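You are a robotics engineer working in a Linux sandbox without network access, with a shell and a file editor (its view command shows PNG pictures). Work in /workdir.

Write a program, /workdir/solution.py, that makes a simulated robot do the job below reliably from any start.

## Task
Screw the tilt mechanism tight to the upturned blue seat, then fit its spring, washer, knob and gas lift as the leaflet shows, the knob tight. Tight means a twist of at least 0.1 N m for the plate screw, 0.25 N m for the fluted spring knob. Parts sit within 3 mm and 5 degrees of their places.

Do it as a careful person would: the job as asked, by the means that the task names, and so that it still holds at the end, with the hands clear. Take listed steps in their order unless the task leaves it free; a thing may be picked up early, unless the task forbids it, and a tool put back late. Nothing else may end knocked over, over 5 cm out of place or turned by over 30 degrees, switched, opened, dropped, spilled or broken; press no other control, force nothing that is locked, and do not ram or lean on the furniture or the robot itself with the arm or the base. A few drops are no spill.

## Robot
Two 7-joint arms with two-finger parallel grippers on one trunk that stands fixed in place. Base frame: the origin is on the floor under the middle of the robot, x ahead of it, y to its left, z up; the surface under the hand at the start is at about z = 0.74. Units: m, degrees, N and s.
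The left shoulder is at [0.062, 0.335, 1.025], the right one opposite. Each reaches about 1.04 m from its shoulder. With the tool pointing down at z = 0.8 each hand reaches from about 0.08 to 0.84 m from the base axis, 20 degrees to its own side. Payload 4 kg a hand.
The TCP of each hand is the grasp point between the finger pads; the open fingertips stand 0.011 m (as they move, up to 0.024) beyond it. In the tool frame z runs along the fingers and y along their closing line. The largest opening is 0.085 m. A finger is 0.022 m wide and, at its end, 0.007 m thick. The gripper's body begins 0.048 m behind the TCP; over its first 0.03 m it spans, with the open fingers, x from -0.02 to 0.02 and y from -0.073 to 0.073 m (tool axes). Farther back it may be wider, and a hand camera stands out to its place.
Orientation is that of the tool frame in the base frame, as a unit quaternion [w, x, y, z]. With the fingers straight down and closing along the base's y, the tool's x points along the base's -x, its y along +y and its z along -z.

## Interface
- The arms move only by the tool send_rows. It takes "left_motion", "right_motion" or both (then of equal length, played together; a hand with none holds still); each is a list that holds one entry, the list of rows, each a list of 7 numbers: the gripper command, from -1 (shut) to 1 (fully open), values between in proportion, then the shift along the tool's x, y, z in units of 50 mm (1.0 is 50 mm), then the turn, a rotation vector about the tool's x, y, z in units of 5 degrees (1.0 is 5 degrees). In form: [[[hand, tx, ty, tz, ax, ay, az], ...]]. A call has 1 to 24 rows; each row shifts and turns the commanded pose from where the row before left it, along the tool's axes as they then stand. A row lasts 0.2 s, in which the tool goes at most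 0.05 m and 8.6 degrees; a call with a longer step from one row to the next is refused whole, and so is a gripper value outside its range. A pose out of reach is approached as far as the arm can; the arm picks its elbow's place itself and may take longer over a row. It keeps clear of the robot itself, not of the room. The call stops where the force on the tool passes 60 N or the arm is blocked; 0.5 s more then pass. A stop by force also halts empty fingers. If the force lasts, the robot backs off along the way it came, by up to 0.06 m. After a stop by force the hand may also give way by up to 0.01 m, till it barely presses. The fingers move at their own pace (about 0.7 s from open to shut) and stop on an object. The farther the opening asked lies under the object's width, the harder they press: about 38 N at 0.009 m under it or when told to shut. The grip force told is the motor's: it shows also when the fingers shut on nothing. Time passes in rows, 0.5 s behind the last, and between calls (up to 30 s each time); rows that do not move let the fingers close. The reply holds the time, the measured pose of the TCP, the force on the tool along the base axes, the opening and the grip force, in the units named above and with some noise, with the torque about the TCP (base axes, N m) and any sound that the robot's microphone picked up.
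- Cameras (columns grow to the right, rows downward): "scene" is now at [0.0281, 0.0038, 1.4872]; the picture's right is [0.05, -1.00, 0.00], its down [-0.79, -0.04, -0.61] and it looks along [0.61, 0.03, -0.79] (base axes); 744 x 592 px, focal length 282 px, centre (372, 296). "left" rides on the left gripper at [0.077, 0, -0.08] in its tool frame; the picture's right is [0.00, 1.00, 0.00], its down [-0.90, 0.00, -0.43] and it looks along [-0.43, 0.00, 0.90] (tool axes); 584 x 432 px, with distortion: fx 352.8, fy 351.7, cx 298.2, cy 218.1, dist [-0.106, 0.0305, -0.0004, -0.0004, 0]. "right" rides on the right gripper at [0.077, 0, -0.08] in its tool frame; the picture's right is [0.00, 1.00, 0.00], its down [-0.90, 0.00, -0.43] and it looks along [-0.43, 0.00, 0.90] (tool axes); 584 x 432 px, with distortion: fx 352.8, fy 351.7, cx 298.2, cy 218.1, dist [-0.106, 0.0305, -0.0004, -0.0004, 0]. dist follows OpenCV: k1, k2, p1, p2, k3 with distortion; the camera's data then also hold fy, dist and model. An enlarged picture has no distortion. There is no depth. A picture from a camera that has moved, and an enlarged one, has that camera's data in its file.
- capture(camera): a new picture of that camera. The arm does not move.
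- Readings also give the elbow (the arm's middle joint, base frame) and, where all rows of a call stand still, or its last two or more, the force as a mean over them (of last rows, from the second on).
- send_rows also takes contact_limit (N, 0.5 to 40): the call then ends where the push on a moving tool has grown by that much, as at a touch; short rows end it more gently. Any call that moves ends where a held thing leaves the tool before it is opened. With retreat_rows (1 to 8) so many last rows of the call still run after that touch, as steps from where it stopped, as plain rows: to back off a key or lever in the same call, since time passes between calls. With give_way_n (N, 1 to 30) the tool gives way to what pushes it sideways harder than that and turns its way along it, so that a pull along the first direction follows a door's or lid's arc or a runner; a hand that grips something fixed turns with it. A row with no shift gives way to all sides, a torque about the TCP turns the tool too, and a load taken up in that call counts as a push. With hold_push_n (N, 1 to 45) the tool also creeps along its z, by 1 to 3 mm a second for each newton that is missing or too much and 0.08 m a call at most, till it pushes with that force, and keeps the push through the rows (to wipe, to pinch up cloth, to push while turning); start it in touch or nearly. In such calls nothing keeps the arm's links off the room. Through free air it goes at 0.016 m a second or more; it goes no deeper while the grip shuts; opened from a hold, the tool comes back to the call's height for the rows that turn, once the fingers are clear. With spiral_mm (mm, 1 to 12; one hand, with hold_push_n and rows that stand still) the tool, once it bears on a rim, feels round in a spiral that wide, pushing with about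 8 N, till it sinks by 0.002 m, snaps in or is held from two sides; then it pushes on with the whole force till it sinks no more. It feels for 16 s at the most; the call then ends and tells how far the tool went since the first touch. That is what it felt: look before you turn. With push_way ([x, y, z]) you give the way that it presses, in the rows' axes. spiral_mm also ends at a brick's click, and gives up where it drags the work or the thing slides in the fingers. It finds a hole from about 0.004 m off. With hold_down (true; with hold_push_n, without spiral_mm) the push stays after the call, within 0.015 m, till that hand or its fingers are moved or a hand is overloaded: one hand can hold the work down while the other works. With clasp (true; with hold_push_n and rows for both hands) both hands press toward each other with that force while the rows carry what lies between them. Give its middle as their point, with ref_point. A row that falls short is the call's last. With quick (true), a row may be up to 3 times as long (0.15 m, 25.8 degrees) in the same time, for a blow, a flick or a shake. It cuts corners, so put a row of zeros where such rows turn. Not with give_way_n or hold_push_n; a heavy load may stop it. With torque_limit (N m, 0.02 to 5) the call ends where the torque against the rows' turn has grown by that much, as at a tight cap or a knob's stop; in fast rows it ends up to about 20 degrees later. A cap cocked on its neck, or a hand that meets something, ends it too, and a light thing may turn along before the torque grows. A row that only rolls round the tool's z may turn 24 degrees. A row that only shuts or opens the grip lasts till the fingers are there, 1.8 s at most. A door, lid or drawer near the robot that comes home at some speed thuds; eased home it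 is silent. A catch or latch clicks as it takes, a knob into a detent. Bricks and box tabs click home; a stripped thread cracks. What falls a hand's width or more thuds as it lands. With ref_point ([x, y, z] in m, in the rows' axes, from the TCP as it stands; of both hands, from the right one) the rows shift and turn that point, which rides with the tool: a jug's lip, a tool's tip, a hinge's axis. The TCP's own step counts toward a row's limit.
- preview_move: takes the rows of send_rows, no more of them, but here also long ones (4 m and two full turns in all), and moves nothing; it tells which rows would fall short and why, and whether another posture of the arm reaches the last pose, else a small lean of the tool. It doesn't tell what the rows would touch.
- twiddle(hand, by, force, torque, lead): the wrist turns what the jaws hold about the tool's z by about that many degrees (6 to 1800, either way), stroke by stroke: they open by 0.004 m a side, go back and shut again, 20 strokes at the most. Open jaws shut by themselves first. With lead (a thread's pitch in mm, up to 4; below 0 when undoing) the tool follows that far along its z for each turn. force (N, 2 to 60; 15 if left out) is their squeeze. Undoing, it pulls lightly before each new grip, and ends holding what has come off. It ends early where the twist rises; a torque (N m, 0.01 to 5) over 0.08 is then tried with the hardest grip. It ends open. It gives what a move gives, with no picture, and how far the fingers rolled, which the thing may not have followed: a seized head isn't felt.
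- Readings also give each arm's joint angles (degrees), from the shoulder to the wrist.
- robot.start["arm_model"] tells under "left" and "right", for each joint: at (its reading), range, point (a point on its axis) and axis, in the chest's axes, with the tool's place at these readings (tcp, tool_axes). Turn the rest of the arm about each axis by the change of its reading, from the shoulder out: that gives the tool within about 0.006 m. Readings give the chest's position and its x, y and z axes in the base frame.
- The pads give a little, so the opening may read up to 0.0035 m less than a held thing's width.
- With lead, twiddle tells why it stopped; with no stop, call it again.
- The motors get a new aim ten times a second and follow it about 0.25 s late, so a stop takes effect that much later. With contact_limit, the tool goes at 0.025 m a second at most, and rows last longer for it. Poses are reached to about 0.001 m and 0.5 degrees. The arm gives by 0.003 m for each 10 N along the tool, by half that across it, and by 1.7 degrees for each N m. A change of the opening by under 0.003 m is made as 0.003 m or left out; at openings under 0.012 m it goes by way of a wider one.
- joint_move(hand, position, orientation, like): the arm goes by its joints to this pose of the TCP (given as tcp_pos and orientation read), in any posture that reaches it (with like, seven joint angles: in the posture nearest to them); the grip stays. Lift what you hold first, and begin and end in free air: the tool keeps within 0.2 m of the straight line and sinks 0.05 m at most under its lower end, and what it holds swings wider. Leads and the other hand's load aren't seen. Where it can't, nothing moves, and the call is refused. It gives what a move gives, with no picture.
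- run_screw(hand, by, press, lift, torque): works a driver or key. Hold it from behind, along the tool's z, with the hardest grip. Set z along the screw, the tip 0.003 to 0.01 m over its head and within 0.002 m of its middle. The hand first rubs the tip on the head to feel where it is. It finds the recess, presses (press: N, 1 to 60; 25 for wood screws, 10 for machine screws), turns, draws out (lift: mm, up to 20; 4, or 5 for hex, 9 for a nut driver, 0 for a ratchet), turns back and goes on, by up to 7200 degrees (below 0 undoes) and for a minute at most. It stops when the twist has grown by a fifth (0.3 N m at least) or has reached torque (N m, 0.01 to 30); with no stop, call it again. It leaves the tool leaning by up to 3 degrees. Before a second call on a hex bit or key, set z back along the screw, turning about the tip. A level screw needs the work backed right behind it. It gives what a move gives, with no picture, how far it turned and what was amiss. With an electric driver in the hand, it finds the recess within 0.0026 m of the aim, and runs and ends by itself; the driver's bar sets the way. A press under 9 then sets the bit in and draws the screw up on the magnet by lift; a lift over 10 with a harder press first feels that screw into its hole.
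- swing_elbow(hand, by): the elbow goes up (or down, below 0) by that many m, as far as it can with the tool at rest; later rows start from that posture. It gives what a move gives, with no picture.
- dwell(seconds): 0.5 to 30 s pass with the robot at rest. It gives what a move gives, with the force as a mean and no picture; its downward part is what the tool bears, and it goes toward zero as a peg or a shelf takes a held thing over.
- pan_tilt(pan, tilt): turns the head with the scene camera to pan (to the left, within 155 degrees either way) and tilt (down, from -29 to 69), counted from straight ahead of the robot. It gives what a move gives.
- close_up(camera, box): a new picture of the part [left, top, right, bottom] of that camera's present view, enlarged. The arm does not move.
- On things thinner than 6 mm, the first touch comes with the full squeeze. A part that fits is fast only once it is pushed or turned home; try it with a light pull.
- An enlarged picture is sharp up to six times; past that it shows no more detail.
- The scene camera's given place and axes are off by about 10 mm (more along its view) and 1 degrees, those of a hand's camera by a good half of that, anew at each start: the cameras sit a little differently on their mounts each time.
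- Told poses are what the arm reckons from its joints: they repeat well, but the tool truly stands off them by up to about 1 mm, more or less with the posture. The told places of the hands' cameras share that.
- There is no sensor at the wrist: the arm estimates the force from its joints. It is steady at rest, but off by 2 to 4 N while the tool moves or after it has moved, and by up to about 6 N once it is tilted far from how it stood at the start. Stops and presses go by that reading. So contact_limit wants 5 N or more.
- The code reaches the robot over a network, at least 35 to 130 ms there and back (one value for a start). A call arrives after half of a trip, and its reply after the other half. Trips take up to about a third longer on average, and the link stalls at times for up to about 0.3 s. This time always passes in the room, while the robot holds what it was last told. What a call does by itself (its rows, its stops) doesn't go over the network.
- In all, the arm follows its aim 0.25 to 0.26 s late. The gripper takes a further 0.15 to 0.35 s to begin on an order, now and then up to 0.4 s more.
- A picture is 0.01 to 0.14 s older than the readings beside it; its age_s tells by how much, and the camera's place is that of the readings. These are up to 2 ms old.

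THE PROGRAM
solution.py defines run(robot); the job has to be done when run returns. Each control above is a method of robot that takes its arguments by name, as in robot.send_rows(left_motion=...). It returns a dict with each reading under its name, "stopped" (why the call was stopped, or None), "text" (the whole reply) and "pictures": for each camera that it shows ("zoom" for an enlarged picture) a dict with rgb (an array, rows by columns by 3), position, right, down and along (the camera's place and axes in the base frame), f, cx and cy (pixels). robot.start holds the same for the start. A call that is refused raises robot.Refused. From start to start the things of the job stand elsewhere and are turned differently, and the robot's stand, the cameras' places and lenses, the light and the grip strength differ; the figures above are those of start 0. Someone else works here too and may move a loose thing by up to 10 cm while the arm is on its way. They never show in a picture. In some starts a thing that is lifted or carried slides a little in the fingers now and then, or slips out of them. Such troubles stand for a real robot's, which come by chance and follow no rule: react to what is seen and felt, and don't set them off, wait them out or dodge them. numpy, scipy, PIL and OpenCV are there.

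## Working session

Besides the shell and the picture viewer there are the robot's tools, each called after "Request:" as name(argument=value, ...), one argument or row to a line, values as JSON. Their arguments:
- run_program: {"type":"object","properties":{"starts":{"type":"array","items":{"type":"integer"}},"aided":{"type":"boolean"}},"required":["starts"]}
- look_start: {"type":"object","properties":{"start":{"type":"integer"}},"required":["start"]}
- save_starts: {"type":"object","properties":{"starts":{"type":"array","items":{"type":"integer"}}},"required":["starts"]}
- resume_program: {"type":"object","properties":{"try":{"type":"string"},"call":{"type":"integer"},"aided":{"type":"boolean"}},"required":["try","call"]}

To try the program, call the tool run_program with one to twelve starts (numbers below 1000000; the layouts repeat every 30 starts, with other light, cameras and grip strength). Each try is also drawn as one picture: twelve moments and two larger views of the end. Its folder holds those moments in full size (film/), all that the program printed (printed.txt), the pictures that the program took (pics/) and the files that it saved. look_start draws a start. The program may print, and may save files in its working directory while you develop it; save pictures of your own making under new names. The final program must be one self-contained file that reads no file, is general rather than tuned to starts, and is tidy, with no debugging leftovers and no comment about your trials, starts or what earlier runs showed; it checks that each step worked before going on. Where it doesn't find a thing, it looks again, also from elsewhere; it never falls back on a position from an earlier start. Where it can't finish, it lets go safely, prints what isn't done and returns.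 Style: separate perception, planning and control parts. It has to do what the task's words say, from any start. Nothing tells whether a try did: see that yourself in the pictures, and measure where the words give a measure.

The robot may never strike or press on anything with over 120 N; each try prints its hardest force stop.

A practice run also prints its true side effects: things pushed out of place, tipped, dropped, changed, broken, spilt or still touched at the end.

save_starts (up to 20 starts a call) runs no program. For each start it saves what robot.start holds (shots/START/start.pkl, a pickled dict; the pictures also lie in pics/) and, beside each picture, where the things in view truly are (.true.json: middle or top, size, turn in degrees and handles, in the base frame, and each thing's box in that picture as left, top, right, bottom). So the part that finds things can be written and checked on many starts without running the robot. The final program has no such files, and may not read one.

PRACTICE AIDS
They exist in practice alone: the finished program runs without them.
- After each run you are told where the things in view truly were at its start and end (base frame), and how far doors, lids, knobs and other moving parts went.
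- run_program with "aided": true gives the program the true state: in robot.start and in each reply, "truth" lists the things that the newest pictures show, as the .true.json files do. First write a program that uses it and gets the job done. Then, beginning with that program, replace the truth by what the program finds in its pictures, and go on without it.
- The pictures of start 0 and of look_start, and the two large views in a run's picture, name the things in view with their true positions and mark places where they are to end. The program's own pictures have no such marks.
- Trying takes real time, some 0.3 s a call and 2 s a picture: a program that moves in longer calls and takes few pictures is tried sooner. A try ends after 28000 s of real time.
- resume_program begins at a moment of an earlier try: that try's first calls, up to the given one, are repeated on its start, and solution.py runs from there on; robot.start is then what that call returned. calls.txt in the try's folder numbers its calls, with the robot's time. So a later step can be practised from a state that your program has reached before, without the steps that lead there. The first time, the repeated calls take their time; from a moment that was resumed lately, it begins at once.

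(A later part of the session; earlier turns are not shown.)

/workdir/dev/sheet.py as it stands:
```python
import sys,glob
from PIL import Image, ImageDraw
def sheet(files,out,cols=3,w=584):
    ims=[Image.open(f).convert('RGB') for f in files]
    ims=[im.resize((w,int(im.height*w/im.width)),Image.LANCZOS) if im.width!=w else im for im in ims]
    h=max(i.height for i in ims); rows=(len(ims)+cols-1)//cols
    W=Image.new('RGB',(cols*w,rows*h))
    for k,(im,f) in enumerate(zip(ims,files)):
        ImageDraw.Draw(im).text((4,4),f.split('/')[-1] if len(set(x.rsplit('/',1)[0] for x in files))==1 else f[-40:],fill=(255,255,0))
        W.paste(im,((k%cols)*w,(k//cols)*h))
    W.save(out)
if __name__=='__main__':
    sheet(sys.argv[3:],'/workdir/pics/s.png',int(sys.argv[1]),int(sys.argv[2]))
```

```bash
cd /workdir; cat src/c_kin.py dev/ctl0.py dev/e1.py dev/env.py dev/cal5.py; cat tab.py
```

```text
# ======================================================================================
# Planning
# ======================================================================================

class Kinematics:
    """The joint model of one arm; every method works on a batch of postures (radians)."""

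    def __init__(self, model, chest):
        self.points = chest(model["point"])
        self.axes = unit(np.array(model["axis"]) @ chest.R.T)
        self.home = np.radians(model["at"])
        self.low, self.high = np.radians(model["range"]).T
        self.tool = chest @ Pose(model["tcp"], spin(rotvec(np.array(model["tool_axes"]).T)))
        self.shoulder = self.points[1]
        self.skew = np.cross(np.eye(3)[None], self.axes[:, None])

    def forward(self, q):
        """Tool positions, tool axes, Jacobians and joint positions."""
        R = np.tile(np.eye(3), (len(q), 1, 1))
        t = np.zeros((len(q), 3))
        joints, axes = [], []
        for point, axis, K, a in zip(self.points, self.axes, self.skew, (q - self.home).T):
            joints.append(R @ point + t)
            axes.append(R @ axis)
            a = a[:, None, None]
            R = R @ (np.eye(3) + np.sin(a) * K + (1 - np.cos(a)) * (K @ K))
            t = joints[-1] - R @ point
        p = R @ self.tool.p + t
        joints, axes = np.stack(joints, 1), np.stack(axes, 1)
        jacobian = np.concatenate([np.cross(axes, p[:, None] - joints), axes], 2)
        return p, R @ self.tool.R, jacobian.transpose(0, 2, 1), joints

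    def step(self, q, p, R, damping=1e-4):
        """One least-motion step toward the poses; also the error that stood before it."""
        now_p, now_R, J, _ = self.forward(q)
        error = np.concatenate([p - now_p, rotvec(R @ now_R.transpose(0, 2, 1))], 1)
        Jt = J.transpose(0, 2, 1)
        dq = (Jt @ np.linalg.solve(J @ Jt + damping * np.eye(6), error[..., None]))[..., 0]
        dq /= np.maximum(1.0, np.abs(dq).max(1) / 0.5)[:, None]
        return q + dq, norm(error)

    def postures(self, pose, count=48):
        """Postures within the joints' ranges that put the tool at the pose."""
        rng = np.random.default_rng(0)
        q = rng.uniform(self.low, self.high, (count, 7))
        q[:, 0] *= 0.5
        q[:, 1] = rng.uniform(0.0, 1.1, count)
        q[:, 2] *= 0.45
        for _ in range(30):
            q, error = self.step(q, pose.p, pose.R[None], 1e-3)
            q = wrap(q, 2 * np.pi)
            q[:, 3] = np.clip(q[:, 3], self.low[3], self.high[3] + 0.1)
        return q[(error < 2e-3) & (self.margin(q) > 0)]

    def margin(self, q):
        """Degrees left to the nearest end of a joint's range, a straight elbow being one."""
        room = np.degrees(np.minimum(q - self.low, self.high - q))
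        room[:, 3] = np.minimum(room[:, 3], (np.degrees(q[:, 3]) - 6) / 1.5)
        return room.min(1)

    def comfort(self, q):
        """The margin, lessened where the elbow hangs low or swings in toward the trunk."""
        elbow = self.forward(q)[3][:, 3] - self.shoulder
        inward = -elbow[:, 1] * np.sign(self.shoulder[1])
        trunk = np.hypot(np.maximum(0.335 - inward, 0), np.maximum(elbow[:, 0], 0))
        return np.minimum.reduce([self.margin(q), (elbow[:, 2] - 0.08) * 150,
                                  (trunk - 0.17) * 200, (elbow[:, 0] + 0.2) * 150])

    def follow(self, q, poses):
        """Postures after straight moves through the poses, and the least comfort on the way."""
        least = self.comfort(q)
        for a, b in zip(poses, poses[1:]):
            distance, degrees = a.gap(b)
            count = int(max(distance / 0.03, degrees / 6)) + 1
            for share in np.arange(1, count + 1) / count:
                pose = a.toward(b, share)
                before = q
                for _ in range(3):
                    q, error = self.step(q, pose.p, pose.R[None])
                whirl = np.degrees(np.abs(q - before).max(1))
                least = np.minimum.reduce([least, self.comfort(q), 50 - whirl,
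                                           np.where(error < 2e-3, 90, -90)])
        return q, least

import pickle,time
np.set_printoptions(precision=4,suppress=True,linewidth=200)
OUT=open('out.txt','w')
def P(*a): print(*a,file=OUT,flush=True)
LOG=[]
def savelog(): pickle.dump(LOG,open('log.pkl','wb'))
class Link:
    def __init__(s,robot): s.robot=robot; s.state=robot.start; s.truth=robot.start.get('truth')
    def __call__(s,name,**k):
        o=getattr(s.robot,name)(**k)
        if 'left_tcp_pos' in o: s.state=o
        if o.get('truth'): s.truth=o['truth']
        return o
    def true(s,name): return [t for t in s.truth if t['name']==name]
class Arm:
    def __init__(s,link,side):
        s.link=link;s.side=side;st=link.robot.start
        s.model=link.robot.start.get('arm_model') or pickle.load(open('/workdir/shots/0/start.pkl','rb'))['arm_model']
        s.kin=Kinematics(s.model[side],Pose(st['chest position']))
        s.width=st[side+'_opening'] if st[side+'_gripper_force']<10 else 0.0
    def read(s,k): return np.array(s.link.state[s.side+'_'+k])
    @property
    def pose(s):
        w,x,y,z=s.read('orientation'); return Pose(s.read('tcp_pos'),Rotation.from_quat([x,y,z,w]).as_matrix())
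    @property
    def q(s): return np.radians(s.read('joint angles'))[None]
    def g(s): return float(np.clip(s.width/0.0425-1,-1,1))
    def rows(s,poses,step=0.04,deg=7):
        rows=[];a=s.pose
        for b in poses:
            d,t=a.gap(b);n=int(max(d/step,t/deg))+1;prev=a
            for i in range(1,n+1):
                c=a.toward(b,i/n);r=prev.inverse()@c;prev=c
                rows.append([s.g(),*map(float,r.p/0.05),*map(float,np.degrees(rotvec(r.R))/5)])
            a=b
        return rows
    def send(s,rows,**k):
        for i in range(0,len(rows),24):
            o=s.link('send_rows',**{s.side+'_motion':[rows[i:i+24]]},**k)
            if o['stopped']: break
        return o
    def move(s,*poses,step=0.04,deg=7,settle=1,**k):
        o=s.send(s.rows(poses,step,deg)+[[s.g(),0,0,0,0,0,0]]*settle,**k)
        d,t=s.pose.gap(poses[-1])
        if d>0.003 or t>2: P('SHORT',round(d,4),round(t,1))
        return o
    def still(s,n=1,**k): return s.send([[s.g(),0,0,0,0,0,0]]*n,**k)
    def grip(s,w): s.width=w; return s.still()
    def begin(s,poses):
        q,least=s.kin.follow(s.q,[s.pose]+list(poses))
        if least[0]>8: return s.move(poses[0])
        Q=s.kin.postures(poses[0]);_,l=s.kin.follow(Q,poses)
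        sc=np.minimum(l,25)-np.degrees(np.abs(Q-s.q).max(1))/40;i=np.argmax(sc);P('jm',least,l[i],np.degrees(Q[i]).round())
        x,y,z,w=Rotation.from_matrix(poses[0].R).as_quat()
        return s.link('joint_move',hand=s.side,position=poses[0].p.tolist(),orientation=[w,x,y,z],like=np.degrees(Q[i]).tolist())
    def show(s,tag='',o=None):
        P(tag,s.side,'t',s.link.state['time_s'],s.pose.p,'F',s.read('contact_force'),'T',s.read('wrist_torque'),'op',s.read('opening'),s.read('gripper_force'),'J',s.read('joint angles').round().astype(int),extra(o) if o else '')
    def snap(s,point=None,half=0.05,box=None):
        if point is not None:
            cam=s.pose@Pose([0.0767,0,-0.079],np.array([[0,1,0],[-0.9026,0,-0.4305],[-0.4305,0,0.9026]]).T)
            v=cam.inverse()(point);u,w=298+352*v[0]/v[2],218+352*v[1]/v[2];hw=np.clip(352*half/v[2],49,292);hh=hw*432/584
            u=np.clip(u,hw,584-hw);w=np.clip(w,hh,432-hh);box=[int(u-hw),int(w-hh),int(u+hw),int(w+hh)]
        z=s.link('close_up',camera=s.side,box=box or [0,0,584,432])['pictures']['zoom']
        LOG.append((s.side,{k:v for k,v in s.link.state.items() if k not in('pictures','truth')},z,s.link.truth))
        return z
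def extra(o):
    keep=[l for l in o['text'].split('\n') if not l.startswith(('time_s','left_','right_','chest','head pan','left joints','right joints'))]
    return [l[:160] for l in keep]
def aim(point,dist,yaw,pitch):
    R=tool_axes(yaw,pitch);c=np.array(point)-R@np.array([-0.43,0,0.903])*dist
    return Pose(c-R@np.array([0.077,0,-0.08]),R)
def run(robot):
    link=Link(robot);L,R=Arm(link,'left'),Arm(link,'right')
    try:
        seat=np.array(link.true('blue task seat')[0]['centre'])
        def both(a,b):
            ra,rb=L.rows([a]),R.rows([b]);n=max(len(ra),len(rb))+1
            pad=lambda A,r:r+[[A.g(),0,0,0,0,0,0]]*(n-len(r))
            ra,rb=pad(L,ra),pad(R,rb)
            for i in range(0,n,24): link('send_rows',left_motion=[ra[i:i+24]],right_motion=[rb[i:i+24]])
            L.show();R.show()
        cl=seat+[-0.09,0.333,0];cr=seat+[-0.09,-0.34,0];cl[2]=0.77;cr[2]=0.76
        views=[(0,15,0.33),(0,0,0.28),(60,0,0.28),(120,0,0.28),(180,0,0.28),(180,18,0.3),(90,25,0.28)]
        L.begin([aim(cl,d,-y,p) for y,p,d in views]);R.begin([aim(cr,d,y,p) for y,p,d in views])
        for y,p,d in views:
            both(aim(cl,d,-y,p),aim(cr,d,y,p));L.snap();R.snap()
        for w,boxes in((0.085,([70,260,232,380],[362,260,524,380])),(0.042,([176,250,420,430],)),(0.012,([206,250,390,386],))):
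            L.width=R.width=w;link('send_rows',left_motion=[[[L.g(),0,0,0,0,0,0]]],right_motion=[[[L.g(),0,0,0,0,0,0]]])
            for b in boxes: L.snap(box=b);R.snap(box=b)
    finally: savelog()
import pickle,sys,glob,json,os,time
for _f in sorted(glob.glob('/workdir/src/[a-c]*.py')): exec(compile(open(_f).read(),_f,'exec'))
np.set_printoptions(precision=3,suppress=True,linewidth=170)
def toolpose(o,h,z=None):
    w,x,y,zz=o[h+'_orientation']; T=Pose(o[h+'_tcp_pos'],Rotation.from_quat([x,y,zz,w]).as_matrix())
    if z is not None: T=Pose(T.p,camera_pose(z).R@MOUNT.R.T)
    return T
def draw(view,outline=None,col=(255,0,0),im=None,gamma=0.6,r=1):
    if im is None: im=np.ascontiguousarray((255*(view.rgb/255.)**gamma).astype(np.uint8))
    if outline is not None:
        for u,v in view.project(np.atleast_2d(outline)[:,:3]):
            if abs(u)<5000 and abs(v)<5000: cv2.circle(im,(int(round(u*8)),int(round(v*8))),8*r,col,-1,cv2.LINE_AA,3)
    return im
def show(ims,cols=3,w=584,name='s'):
    ims=[cv2.resize(i,(w,int(i.shape[0]*w/i.shape[1])),interpolation=cv2.INTER_AREA) for i in ims];h=max(i.shape[0] for i in ims)
    W=np.zeros((h*((len(ims)+cols-1)//cols),w*cols,3),np.uint8)
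    for k,i in enumerate(ims): W[k//cols*h:k//cols*h+i.shape[0],k%cols*w:k%cols*w+w]=i if i.ndim==3 else i[...,None]
    cv2.imwrite(f'/workdir/pics/{name}.png',W[...,::-1])
def label(im,t): cv2.putText(im,str(t),(4,16),0,0.55,(255,255,0),2); return im
exec(open('/workdir/dev/cal4.py').read().split('G=G0.copy()')[0].replace('[1.5,7.5,-26.5,-16.0,-13.7,36.3,0.0,37.5]','[1.54,6.58,-26.5,-15.2,-13.1,35.19,0.0,37.5]'))
G=G0;S=np.array([1e3]*3+[57.3]*3)
sift=cv2.SIFT_create(contrastThreshold=0.01)
D=[]
for s in sets:
    s[3],q=fit_outline(s[2],lambda x,v:model(x,v,G),s[3],[.005]*3+[.01]*3,[.002,.0012,.0006,.0004,.0003])
    V=[]
    for h,o,z,t in pickle.load(open(s[0]+'/log.pkl','rb'))[:14]:
        if h!=s[1]: continue
        g=cv2.cvtColor(z['rgb'],cv2.COLOR_RGB2GRAY);g=(255*(g/255.)**0.7).astype(np.uint8)
        m=np.full(g.shape,255,np.uint8); m[260:,:215]=0; m[260:,380:]=0; m[420:]=0
        k,d=sift.detectAndCompute(g,m)
        V.append(dict(T=[toolpose(o,h,z),camera_pose(z)@MOUNT.inverse()],x=np.c_[(np.array([a.pt for a in k])-0.25+0.5-[z['cx'],z['cy']])/z['f'],np.ones(len(k))],d=d,f=z['f']))
    Mm=[]
    for i,j in itertools.combinations(range(len(V)),2):
        mm=[a for a,b in cv2.BFMatcher().knnMatch(V[i]['d'],V[j]['d'],k=2) if a.distance<0.8*b.distance]
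        Mm.append((i,j,V[i]['x'][[a.queryIdx for a in mm]],V[j]['x'][[a.trainIdx for a in mm]]))
    D.append((V,Mm))
def epi(k,x,src,dz=0):
    V,Mm=D[k];T=[v['T'][src]@Pose([0,0,dz])@MOUNT.nudged(x) for v in V];out=[]
    for i,j,a,b in Mm:
        A=a@T[i].R.T;B=b@T[j].R.T;t=T[i].p-T[j].p
        n1=np.cross(t,B)@T[i].R;n2=np.cross(t,A)@T[j].R
        out.append(np.sum(A*np.cross(t,B),1)/np.sqrt((n1[:,:2]**2).sum(1)+(n2[:,:2]**2).sum(1))*V[0]['f'])
    return np.concatenate(out)
for src in(0,1):
    for dz in(-1,0,1):
        print(src,dz,[round(float(np.median(abs(e[abs(e)<2]))),2) for e in (epi(k,s[3],src,dz*MM) for k,s in enumerate(sets))])
for k,s in enumerate(sets):
    # rotate about the pads only
    def X6(r):
        c=MOUNT.nudged(s[3]).turned(spin(MOUNT.R@r),np.array([0.011,0,0]));d=MOUNT.inverse()@c;return np.r_[d.p,rotvec(d.R)]
    line_=''
    for src in(0,1):
        r=least_squares(lambda r:epi(k,X6(r),src),np.zeros(3),loss='cauchy',f_scale=0.4,x_scale=1e-3);e=r.fun
        line_+=f' {np.degrees(r.x)} {np.median(abs(e[abs(e)<2])):.2f}'
    print(s[0][-7:],s[1],s[3]*S,line_)
import json,pickle,numpy as np
def things(s):
    out=[]
    for c in ('scene','left','right'):
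        t=json.load(open(f'shots/{s}/pics/000_{c}.true.json'))['things']
        for o in t:
            o.pop('box',None)
            if o not in out: out.append(o)
    return out
if __name__=='__main__':
  for s in range(30):
    T=things(s)
    g=lambda n:[o for o in T if o['name']==n]
    b=(g('knob board') or [dict(centre=list(np.array(g('blue task seat')[0]['centre'])+[-0.07,-0.3245,0]),yaw=999,tilt=0)])[0]
    def f(o,rel=None): 
        c=np.array(o['centre'])
        if rel is not None: c=c-np.array(rel['centre'])*[1,1,0]
        return '(%d,%d,%d|%d,%d)'%(*np.round(c*1000),o['yaw'],o['tilt'])
    line=f'{s:2d} seat'+f(g('blue task seat')[0])+' mech'+f(g('small tilt mechanism')[0])+' lift'+''.join(f(o) for o in g('short gas lift'))+' kb'+f(b)+' ed'+''.join(f(o) for o in g('electric cross screwdriver'))
    print(line)
    print('     sp',*[f(o,b) for o in g('tilt spring')],'w',*[f(o,b) for o in g('spring washer')],'k',*[f(o,b) for o in g('fluted spring knob')],'scr',*[f(o,b) for o in g('plate screw')], [o['now'] for o in T if 'way' in o['name']])
  print(set(o['name'] for s in range(30) for o in things(s)))
```

View /workdir/start0/pics/000_scene.png

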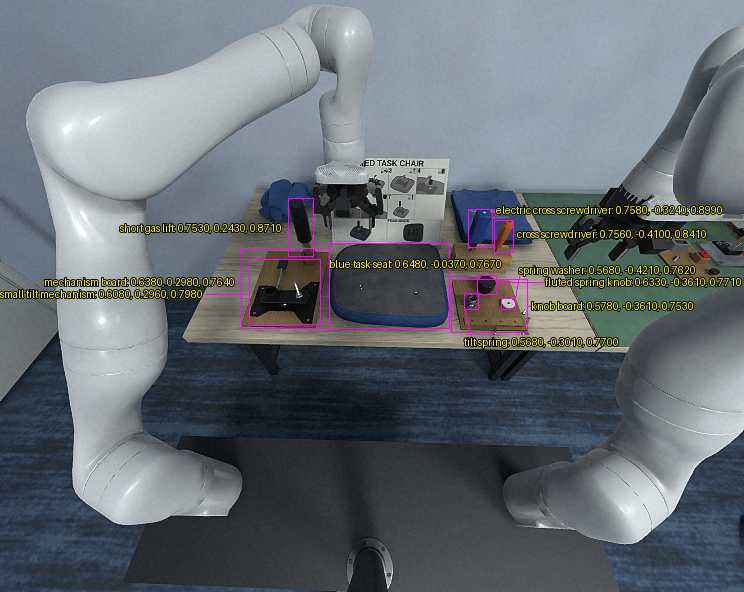

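```bash
cd /workdir; python3 tab.py; cat dev/cal4.py; ls runs/005_start0/pics | head -50; cat shots/0/pics/000_scene.true.json | python3 -c "
import json,sys
d=json.load(sys.stdin)
for t in d['things']: print(t)"
```

```text
 0 seat(648,-37,767|-90,0) mech(608,296,798|-90,0) lift(753,243,871|-90,0) kb(578,-361,753|-90,0) ed(758,-324,899|-92,0)
     sp (-10,60,770|-90,0) w (-10,-60,762|-90,0) k (55,0,771|-90,0) scr (-105,-2,750|166,114) (-63,-114,744|64,82) (-29,-114,744|-102,81) (-109,-93,744|-148,81) [0.005]
 1 seat(648,-37,767|-90,0) mech(608,296,798|-90,0) lift(753,243,871|-90,0) kb(578,-361,753|-90,0) ed(756,-319,899|-90,0)
     sp (-10,60,770|-90,0) w (-10,-60,762|-90,0) k (55,0,771|-90,0) scr (-65,-98,753|-129,81) (19,-106,749|-122,110) (-112,-104,744|-152,81) (-50,36,753|-64,81) [0.005]
 2 seat(648,34,767|-90,0) mech(612,370,798|-84,0) lift(761,332,871|-84,0) kb(578,-291,753|-90,0) ed(756,-248,899|-90,0)
     sp (-10,60,770|-90,0) w (-10,-60,762|-90,0) k (55,0,771|-90,0) scr (37,-116,744|74,82) (-116,79,744|44,82) (-75,-65,761|75,0) (83,-108,744|112,81) [0.005]
 3 seat(648,34,767|-90,0) mech(608,367,798|-90,0) lift(753,314,871|-90,0) kb(578,-291,753|-90,0) ed(756,-248,899|-90,0)
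     sp (-10,60,770|-90,0) w (-10,-60,762|-90,0) k (73,-155,766|3,90) scr (-112,57,744|-51,82) (-35,-13,753|-165,81) (-75,-22,761|-90,0) (-105,-76,749|-119,54) []
 4 seat(648,105,767|-90,0) mech(608,438,798|-90,0) lift(753,385,871|-90,0) kb(578,-220,753|-90,0) ed(756,-178,899|-90,0)
     sp (-10,60,770|-90,0) w (-10,-60,762|-90,0) k (55,0,771|-90,0) scr (-107,-7,748|130,106) (-75,-21,761|-177,0) (58,-87,753|-144,81) (-75,-66,761|-90,0) [0.005]
 5 seat(648,105,767|-90,0) mech(608,438,798|-90,0) lift(753,385,871|-90,0) kb(578,-220,753|-90,0) ed(756,-178,899|-90,0)
     sp (-10,60,770|-90,0) w (-10,-60,762|-90,0) k (55,0,771|-90,0) scr (-53,-7,753|-172,81) (-72,-108,749|-77,108) (-47,30,753|91,81) (28,-93,753|-139,81) [0.005]
 6 seat(648,105,767|-90,0) mech(608,438,798|-90,0) lift(753,385,871|-90,0) kb(578,-220,753|-90,0) ed(756,-178,899|-90,0)
     sp (-10,60,770|-90,0) w (-10,-60,762|-90,0) k (55,0,771|-90,0) scr (-111,69,744|45,81) (-111,4,748|144,58) (112,-87,744|7,82) (74,-68,753|18,81) [0.005]
 7 seat(648,-37,767|-90,0) mech(608,296,798|-90,0) lift(753,243,871|-90,0) kb(578,-362,767|999,0) ed
     sp (-10,60,770|-90,0) w (-10,-60,762|-90,0) k (55,1,771|-90,0) scr (-107,-60,749|-159,110) (-56,-89,753|-18,81) (-48,-41,753|-3,81) (79,-96,753|-117,77) []
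 8 seat(648,34,767|-90,0) mech(608,367,798|-90,0) lift(753,314,871|-90,0) kb(578,-291,753|-90,0) ed(756,-248,899|-90,0)
     sp (-10,60,770|-90,0) w (-10,-60,762|-90,0) k (55,0,771|-90,0) scr (76,-78,753|-143,81) (-75,22,761|-90,0) (-107,-100,749|-149,54) (-112,69,744|172,81) []
 9 seat(683,140,767|-90,0) mech(643,473,798|-90,0) lift(788,420,871|-90,0) kb(613,-185,753|-90,0) ed(803,-132,899|-94,0)
     sp (-10,60,770|-90,0) w (-10,-60,762|-90,0) k (55,0,771|-90,0) scr (15,-111,748|-116,59) (-125,12,744|123,82) (61,-95,753|-138,81) (-95,-96,752|-53,76) [0.005]
10 seat(648,105,767|-90,0) mech(608,442,798|-91,0) lift(752,385,871|-91,0) kb(578,-220,753|-90,0) ed(759,-180,899|-89,0)
     sp (-10,60,770|-90,0) w (-10,-60,762|-90,0) k (55,0,771|-90,0) scr (-105,63,749|155,54) (-54,-31,753|169,81) (93,-88,753|-24,79) (39,-105,749|-86,54) [0.005]
11 seat(683,140,767|-90,0) mech(640,477,798|-88,0) lift(786,430,871|-88,0) kb(613,-184,753|-86,0) ed(790,-154,899|-91,0)
     sp (-14,59,770|-86,0) w (-6,-60,762|-86,0) k (55,4,771|-86,0) scr (-79,61,761|-86,0) (-58,-120,744|43,82) (-107,-101,744|-141,81) (-101,-53,749|-131,54) []
12 seat(648,105,767|-90,0) mech(605,447,798|-93,0) lift(747,386,871|-93,0) kb(578,-220,753|-90,0) ed(757,-183,899|-92,0)
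     sp (-10,60,770|-90,0) w (-10,-60,762|-90,0) k (55,0,771|-90,0) scr (-75,66,761|-90,0) (-106,-41,749|-135,108) (-84,-118,744|130,82) (-106,86,749|137,54) [0.005]
13 seat(648,105,767|-90,0) mech(621,444,798|-87,0) lift(769,399,871|-87,0) kb(579,-215,753|-88,0) ed(754,-182,899|-88,0)
     sp (-107,-106,765|142,20) w (-8,-60,762|-88,0) k (55,2,771|-88,0) scr (-99,20,753|-146,81) (-106,42,749|-165,108) (-48,-26,753|-129,81) (-52,35,753|75,81) [0.005]
14 seat(683,69,767|-90,0) mech(643,402,798|-90,0) lift(788,349,871|-90,0) kb(613,-256,767|999,0) ed
     sp (-10,60,770|-90,0) w (-10,-60,762|-90,0) k (55,1,771|-90,0) scr (-33,8,753|-25,81) (-113,21,744|162,82) (86,-113,744|-92,82) (-54,-113,744|-31,82) []
15 seat(648,175,767|-90,0) mech(614,514,798|-89,0) lift(759,462,871|-89,0) kb(578,-149,753|-90,0) ed(756,-107,899|-90,0)
     sp (-10,60,770|-90,0) w (-10,-60,762|-90,0) k (55,0,771|-90,0) scr (63,-74,753|176,81) (-109,-79,744|156,82) (-75,-22,761|-90,0) (-104,-42,749|-118,54) [0.005]
16 seat(648,105,767|-90,0) mech(608,438,798|-90,0) lift(753,385,871|-90,0) kb(578,-220,753|-90,0) ed(756,-178,899|-90,0)
     sp (-10,60,770|-90,0) w (-10,-60,762|-90,0) k (55,0,771|-90,0) scr (-111,29,744|155,82) (-29,5,753|138,81) (-116,-13,744|-67,81) (53,-114,744|30,81) [0.005]
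17 seat(648,-37,767|-90,0) mech(608,296,798|-90,0) lift(753,243,871|-90,0) kb(578,-361,753|-90,0) ed(755,-325,899|-89,0)
     sp (-10,60,770|-90,0) w (-10,-60,762|-90,0) k (55,0,771|-90,0) scr (-99,-109,744|-80,81) (-53,-84,753|32,82) (28,-108,749|-113,54) (-42,-10,753|-106,81) [0.005]
18 seat(648,34,767|-90,0) mech(608,367,798|-90,0) lift(753,314,871|-90,0) kb(578,-291,753|-90,0) ed(764,-241,899|-95,0)
     sp (-10,60,770|-90,0) w (-10,-60,762|-90,0) k (55,0,771|-90,0) scr (-121,-26,744|-104,81) (-52,-31,753|-168,81) (39,-80,753|-102,81) (-31,-10,753|-118,81) []
19 seat(683,-72,767|-90,0) mech(638,269,798|-92,0) lift(781,212,871|-92,0) kb(613,-396,767|999,0) ed
     sp (-10,60,770|-90,0) w (-10,-60,762|-90,0) k (55,-1,771|-90,0) scr (-123,-2,744|-13,82) (-51,-29,753|-172,81) (-105,-81,749|157,112) (51,-79,753|-2,81) []
20 seat(648,-37,767|-90,0) mech(608,296,798|-90,0) lift(753,243,871|-90,0) kb(578,-362,767|999,0) ed
     sp (-10,60,770|-90,0) w (-10,-60,762|-90,0) k (55,1,771|-90,0) scr (-53,41,753|107,81) (24,-112,752|-99,180) (67,-90,753|-47,81) (-64,-112,752|-4,180) []
21 seat(648,105,767|-90,0) mech(608,438,798|-90,0) lift(753,385,871|-90,0) kb(578,-220,753|-90,0) ed(756,-178,899|-90,0)
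     sp (-10,60,770|-90,0) w (-10,-60,762|-90,0) k (55,0,771|-90,0) scr (-75,66,761|-90,0) (63,-121,744|-29,82) (-43,10,753|-177,81) (-81,-109,744|-130,81) [0.005]
22 seat(648,34,767|-90,0) mech(608,367,798|-90,0) lift(753,314,871|-90,0) kb(578,-291,753|-90,0) ed(756,-248,899|-90,0)
     sp (-10,60,770|-90,0) w (-10,-60,762|-90,0) k (55,0,771|-90,0) scr (-75,66,761|-90,0) (-36,-9,753|132,81) (69,-114,744|25,81) (-75,-66,761|-90,0) [0.005]
23 seat(718,105,767|-90,0) mech(677,445,798|-92,0) lift(820,386,871|-92,0) kb(648,-220,753|-90,0) ed
     sp (-10,60,770|-90,0) w (-10,-60,762|-90,0) k (55,0,771|-90,0) scr (-52,2,753|146,81) (-105,-10,744|143,81) (91,-118,744|-64,82) (10,-108,749|-108,108) []
24 seat(718,105,767|-90,0) mech(679,438,798|-90,0) lift(824,385,871|-90,0) kb(648,-220,753|-90,0) ed(827,-178,899|-90,0)
     sp (-10,60,770|-90,0) w (-10,-60,762|-90,0) k (55,0,771|-90,0) scr (-31,-124,744|-37,82) (-95,-34,753|-141,81) (-110,-63,744|-178,82) (78,-62,753|65,81) []
25 seat(648,105,767|-90,0) mech(608,438,798|-90,0) lift(753,385,871|-90,0) kb(578,-220,767|999,0) ed
     sp (-10,60,770|-90,0) w (-10,-60,762|-90,0) k (55,0,771|-90,0) scr (21,-115,744|-129,81) (-30,1,753|169,81) (-59,-107,744|-62,81) (-77,68,761|0,15) []
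26 seat(683,-72,767|-90,0) mech(639,266,798|-92,0) lift(782,207,871|-92,0) kb(614,-389,753|-88,0) ed(792,-354,899|-90,0)
     sp (-13,60,770|-88,0) w (-8,-60,762|-88,0) k (55,2,771|-88,0) scr (-113,78,744|-163,82) (46,-91,753|-108,81) (-74,-25,761|-88,0) (-104,-114,744|-132,81) [0.005]
27 seat(648,-37,767|-90,0) mech(608,296,798|-90,0) lift(753,243,871|-90,0) kb(578,-361,753|-90,0) ed(756,-319,899|-90,0)
     sp (-10,60,770|-90,0) w (-10,-60,762|-90,0) k (55,0,771|-90,0) scr (-96,-116,744|-90,82) (-41,-106,749|-125,108) (-75,-22,761|-90,0) (-99,104,749|93,54) [0.005]
28 seat(648,105,767|-90,0) mech(608,438,798|-90,0) lift(753,385,871|-90,0) kb(578,-220,753|-90,0) ed(767,-164,899|-98,0)
     sp (18,-147,757|-175,90) w (-10,-60,762|-90,0) k (55,0,771|-90,0) scr (-97,95,752|-179,76) (-57,-112,752|-117,180) (-49,48,753|-95,81) (-28,28,753|-175,81) [0.005]
29 seat(648,105,767|-90,0) mech(608,438,798|-90,0) lift(753,385,871|-90,0) kb(577,-213,753|-88,0) ed(756,-178,899|-90,0)
     sp (-12,59,770|-88,0) w (-8,-60,762|-88,0) k (55,1,771|-88,0) scr (-105,-69,749|-159,111) (-105,40,750|-156,114) (54,-83,753|-49,81) (-121,-15,744|12,81) [0.005]
{'short gas lift', 'small tilt mechanism', 'mechanism board', 'tool block', 'electric cross screwdriver', 'cross screwdriver', 'blue task seat', 'spring washer', 'plate screw', 'fluted spring knob', 'tilt spring', 'knob board', 'electric cross screwdriver shaft', 'way bar (green end pushed in: it drives in; red: o'}
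exec(open('/workdir/dev/env.py').read())
mot=pickle.load(open('dev/cal.pkl','rb'))
G0=np.array([1.5,7.5,-26.5,-16.0,-13.7,36.3,0.0,37.5])*MM  # a,b,z85,z42,z12,tip,inner,len
def pads(w,G):
    a,b,z85,z42,z12,tip,inner,ln=G; z0=z85 if w>0.06 else z42 if w>0.03 else z12; out=[]
    for s in(1,-1):
        y=lambda d:s*(w/2+d)
        out+=[line([.011,y(a),z0+.001],[.011,y(a),z0+.031],12,s*Y),line([.011,y(b),z0+.001],[.011,y(b),z0+.022],10,-s*Y),
              line([.011,y(a+.0005),z0],[.011,y(b-.0005),z0],8,UP),line([.0102,y(a),z0+tip],[.0102,y(b-.0005),z0+tip],8),
              line([-.011,y(inner),z0+.008],[-.011,y(inner),z0+.030],8),line([-.006,y(inner),z0+ln],[.006,y(inner),z0+ln],5)]
    return np.vstack(out)
sets=[]
for r in sorted(glob.glob('runs/010_*')):
    log=pickle.load(open(r+'/log.pkl','rb'))
    for hand in('left','right'):
        V=[]
        for h,o,z,t in log[14:]:
            if h==hand: v=View(z,MOUNT); v.w=o[h+'_opening']; V.append(v)
        g=np.arange(-15,15.1,1.5)*MM;T=np.array(list(itertools.product(g,g,g)));sc=0
        for v in V:
            o=pads(v.w,G0);O=np.tile(o,(len(T),1,1));O[...,:3]-=T[:,None];sc=sc+support(v,O,v.pixels(0.0006,[0,0,0]))
        t=T[np.argmax(sc)];x=np.r_[MOUNT.R.T@t,0,0,0]
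        sets.append([r,hand,V,x])
def model(x,v,G): return placed(pads(v.w,G),MOUNT@MOUNT.nudged(x).inverse())
G=G0.copy();S=np.array([1e3]*3+[57.3]*3)
for it in range(4):
    found=[]
    for s in sets:
        s[3],q=fit_outline(s[2],lambda x,v:model(x,v,G),s[3],[.005]*3+[.01]*3,[.002,.0012,.0006] if it==0 else [.0006,.0004])
        found.append([nearest_edges(v,model(s[3],v,G),v.pixels([.0012,.0008,.0005,.0004][it],[0,0,0])) for v in s[2]])
        if it==3: print(s[0],s[1],round(q,2),s[3]*S,'diff to motion',(s[3]-mot[s[0],s[1]])*S)
    def res(X):
        out=[]
        for k,s in enumerate(sets):
            x=X[8+6*k:14+6*k]
            for v,(uv,n,w) in zip(s[2],found[k]): out.append(((v.project(model(x,v,X[:8])[:,:3])-uv)*n).sum(1)*np.sqrt(w))
        return np.concatenate(out)
    R=least_squares(res,np.r_[G,np.concatenate([s[3] for s in sets])],loss='cauchy',f_scale=0.5,x_scale=1e-3,max_nfev=8);G=R.x[:8]
    for k,s in enumerate(sets): s[3]=R.x[8+6*k:14+6*k]
    print(G*1000,np.median(abs(R.fun[R.fun!=0])))
show([draw(v,model(s[3],v,G)) for s in sets[1:3] for v in s[2][1:]])
000_left.json
000_left.png
000_right.json
000_right.png
000_scene.json
000_scene.png
002_zoom.json
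002_zoom.png
003_zoom.json
003_zoom.png
004_zoom.json
004_zoom.png
005_zoom.json
005_zoom.png
006_zoom.json
006_zoom.png
007_zoom.json
007_zoom.png
010_zoom.json
010_zoom.png
011_zoom.json
011_zoom.png
013_zoom.json
013_zoom.png
014_zoom.json
014_zoom.png
017_zoom.json
017_zoom.png
018_zoom.json
018_zoom.png
022_zoom.json
022_zoom.png
024_zoom.json
024_zoom.png
025_zoom.json
025_zoom.png
026_zoom.json
026_zoom.png
027_zoom.json
027_zoom.png
030_zoom.json
030_zoom.png
031_zoom.json
031_zoom.png
033_zoom.json
033_zoom.png
034_zoom.json
034_zoom.png
035_zoom.json
035_zoom.png
{'name': 'blue task seat', 'centre': [0.648, -0.037, 0.767], 'size': [0.383, 0.348, 0.055], 'yaw': -90.0, 'tilt': 0, 'foot_top_z': [0.74, 0.795], 'box': [329, 243, 449, 328]}
{'name': 'small tilt mechanism', 'centre': [0.608, 0.296, 0.798], 'size': [0.204, 0.25, 0.098], 'yaw': -90.0, 'tilt': 0, 'foot_top_z': [0.749, 0.847], 'box': [249, 259, 320, 324]}
{'name': 'tilt spring', 'centre': [0.568, -0.301, 0.77], 'size': [0.035, 0.035, 0.042], 'yaw': -90.0, 'tilt': 0, 'foot_top_z': [0.749, 0.791], 'box': [464, 293, 478, 309]}
{'name': 'spring washer', 'centre': [0.568, -0.421, 0.762], 'size': [0.04, 0.04, 0.007], 'yaw': -90.0, 'tilt': 0, 'foot_top_z': [0.759, 0.766], 'box': [501, 298, 515, 309]}
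{'name': 'short gas lift', 'centre': [0.753, 0.243, 0.871], 'size': [0.05, 0.05, 0.245], 'yaw': -90.0, 'tilt': 0, 'foot_top_z': [0.749, 0.994], 'box': [288, 198, 313, 256]}
{'name': 'plate screw', 'centre': [0.473, -0.363, 0.75], 'size': [0.011, 0.011, 0.024], 'yaw': 166.0, 'tilt': 114, 'foot_top_z': [0.74, 0.759]}
{'name': 'plate screw', 'centre': [0.515, -0.475, 0.744], 'size': [0.011, 0.011, 0.024], 'yaw': 64.0, 'tilt': 82, 'foot_top_z': [0.736, 0.752]}
{'name': 'plate screw', 'centre': [0.549, -0.475, 0.744], 'size': [0.011, 0.011, 0.024], 'yaw': -102.0, 'tilt': 81, 'foot_top_z': [0.736, 0.752]}
{'name': 'plate screw', 'centre': [0.469, -0.454, 0.744], 'size': [0.011, 0.011, 0.024], 'yaw': -148.0, 'tilt': 81, 'foot_top_z': [0.736, 0.752]}
{'name': 'fluted spring knob', 'centre': [0.633, -0.361, 0.771], 'size': [0.054, 0.054, 0.045], 'yaw': -90.0, 'tilt': 0, 'foot_top_z': [0.749, 0.794], 'box': [477, 275, 496, 294]}
{'name': 'knob board', 'centre': [0.578, -0.361, 0.753], 'size': [0.2, 0.2, 0.027], 'yaw': -90.0, 'tilt': 0, 'foot_top_z': [0.74, 0.767], 'box': [451, 279, 527, 332]}
{'name': 'cross screwdriver', 'centre': [0.756, -0.41, 0.841], 'size': [0.032, 0.028, 0.19], 'yaw': -92.0, 'tilt': 1, 'foot_top_z': [0.746, 0.936], 'box': [494, 220, 513, 252]}
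{'name': 'electric cross screwdriver', 'centre': [0.758, -0.324, 0.899], 'size': [0.042, 0.042, 0.134], 'yaw': -92.0, 'tilt': 0, 'foot_top_z': [0.832, 0.966], 'box': [468, 209, 492, 247]}
{'name': 'way bar (green end pushed in: it drives in; red: o', 'centre': [0.754, -0.324, 0.848], 'moves': 'slides', 'axis': [-1.0, 0.04, -0.01], 'now': 0.005, 'shut_open': [-0.005, 0.005]}
{'name': 'mechanism board', 'centre': [0.638, 0.298, 0.764], 'size': [0.23, 0.33, 0.049], 'yaw': -90.0, 'tilt': 0, 'foot_top_z': [0.74, 0.789], 'box': [241, 248, 329, 328]}
{'name': 'electric cross screwdriver shaft', 'centre': [0.759, -0.324, 0.795], 'moves': 'turns', 'axis': [-0.01, 0.0, 1.0], 'pivot': [0.759, -0.324, 0.746], 'now': -0.1, 'shut_open': [0.0, 360.0]}
```

```bash
cd /workdir; python3 dev/sheet.py 4 480 runs/005_start0/pics/0{02,03,04,05,06,07,10,11,13,14,17,18,22,24,25,26,27,30,31,33}_zoom.png
```

```text
(no output)
```

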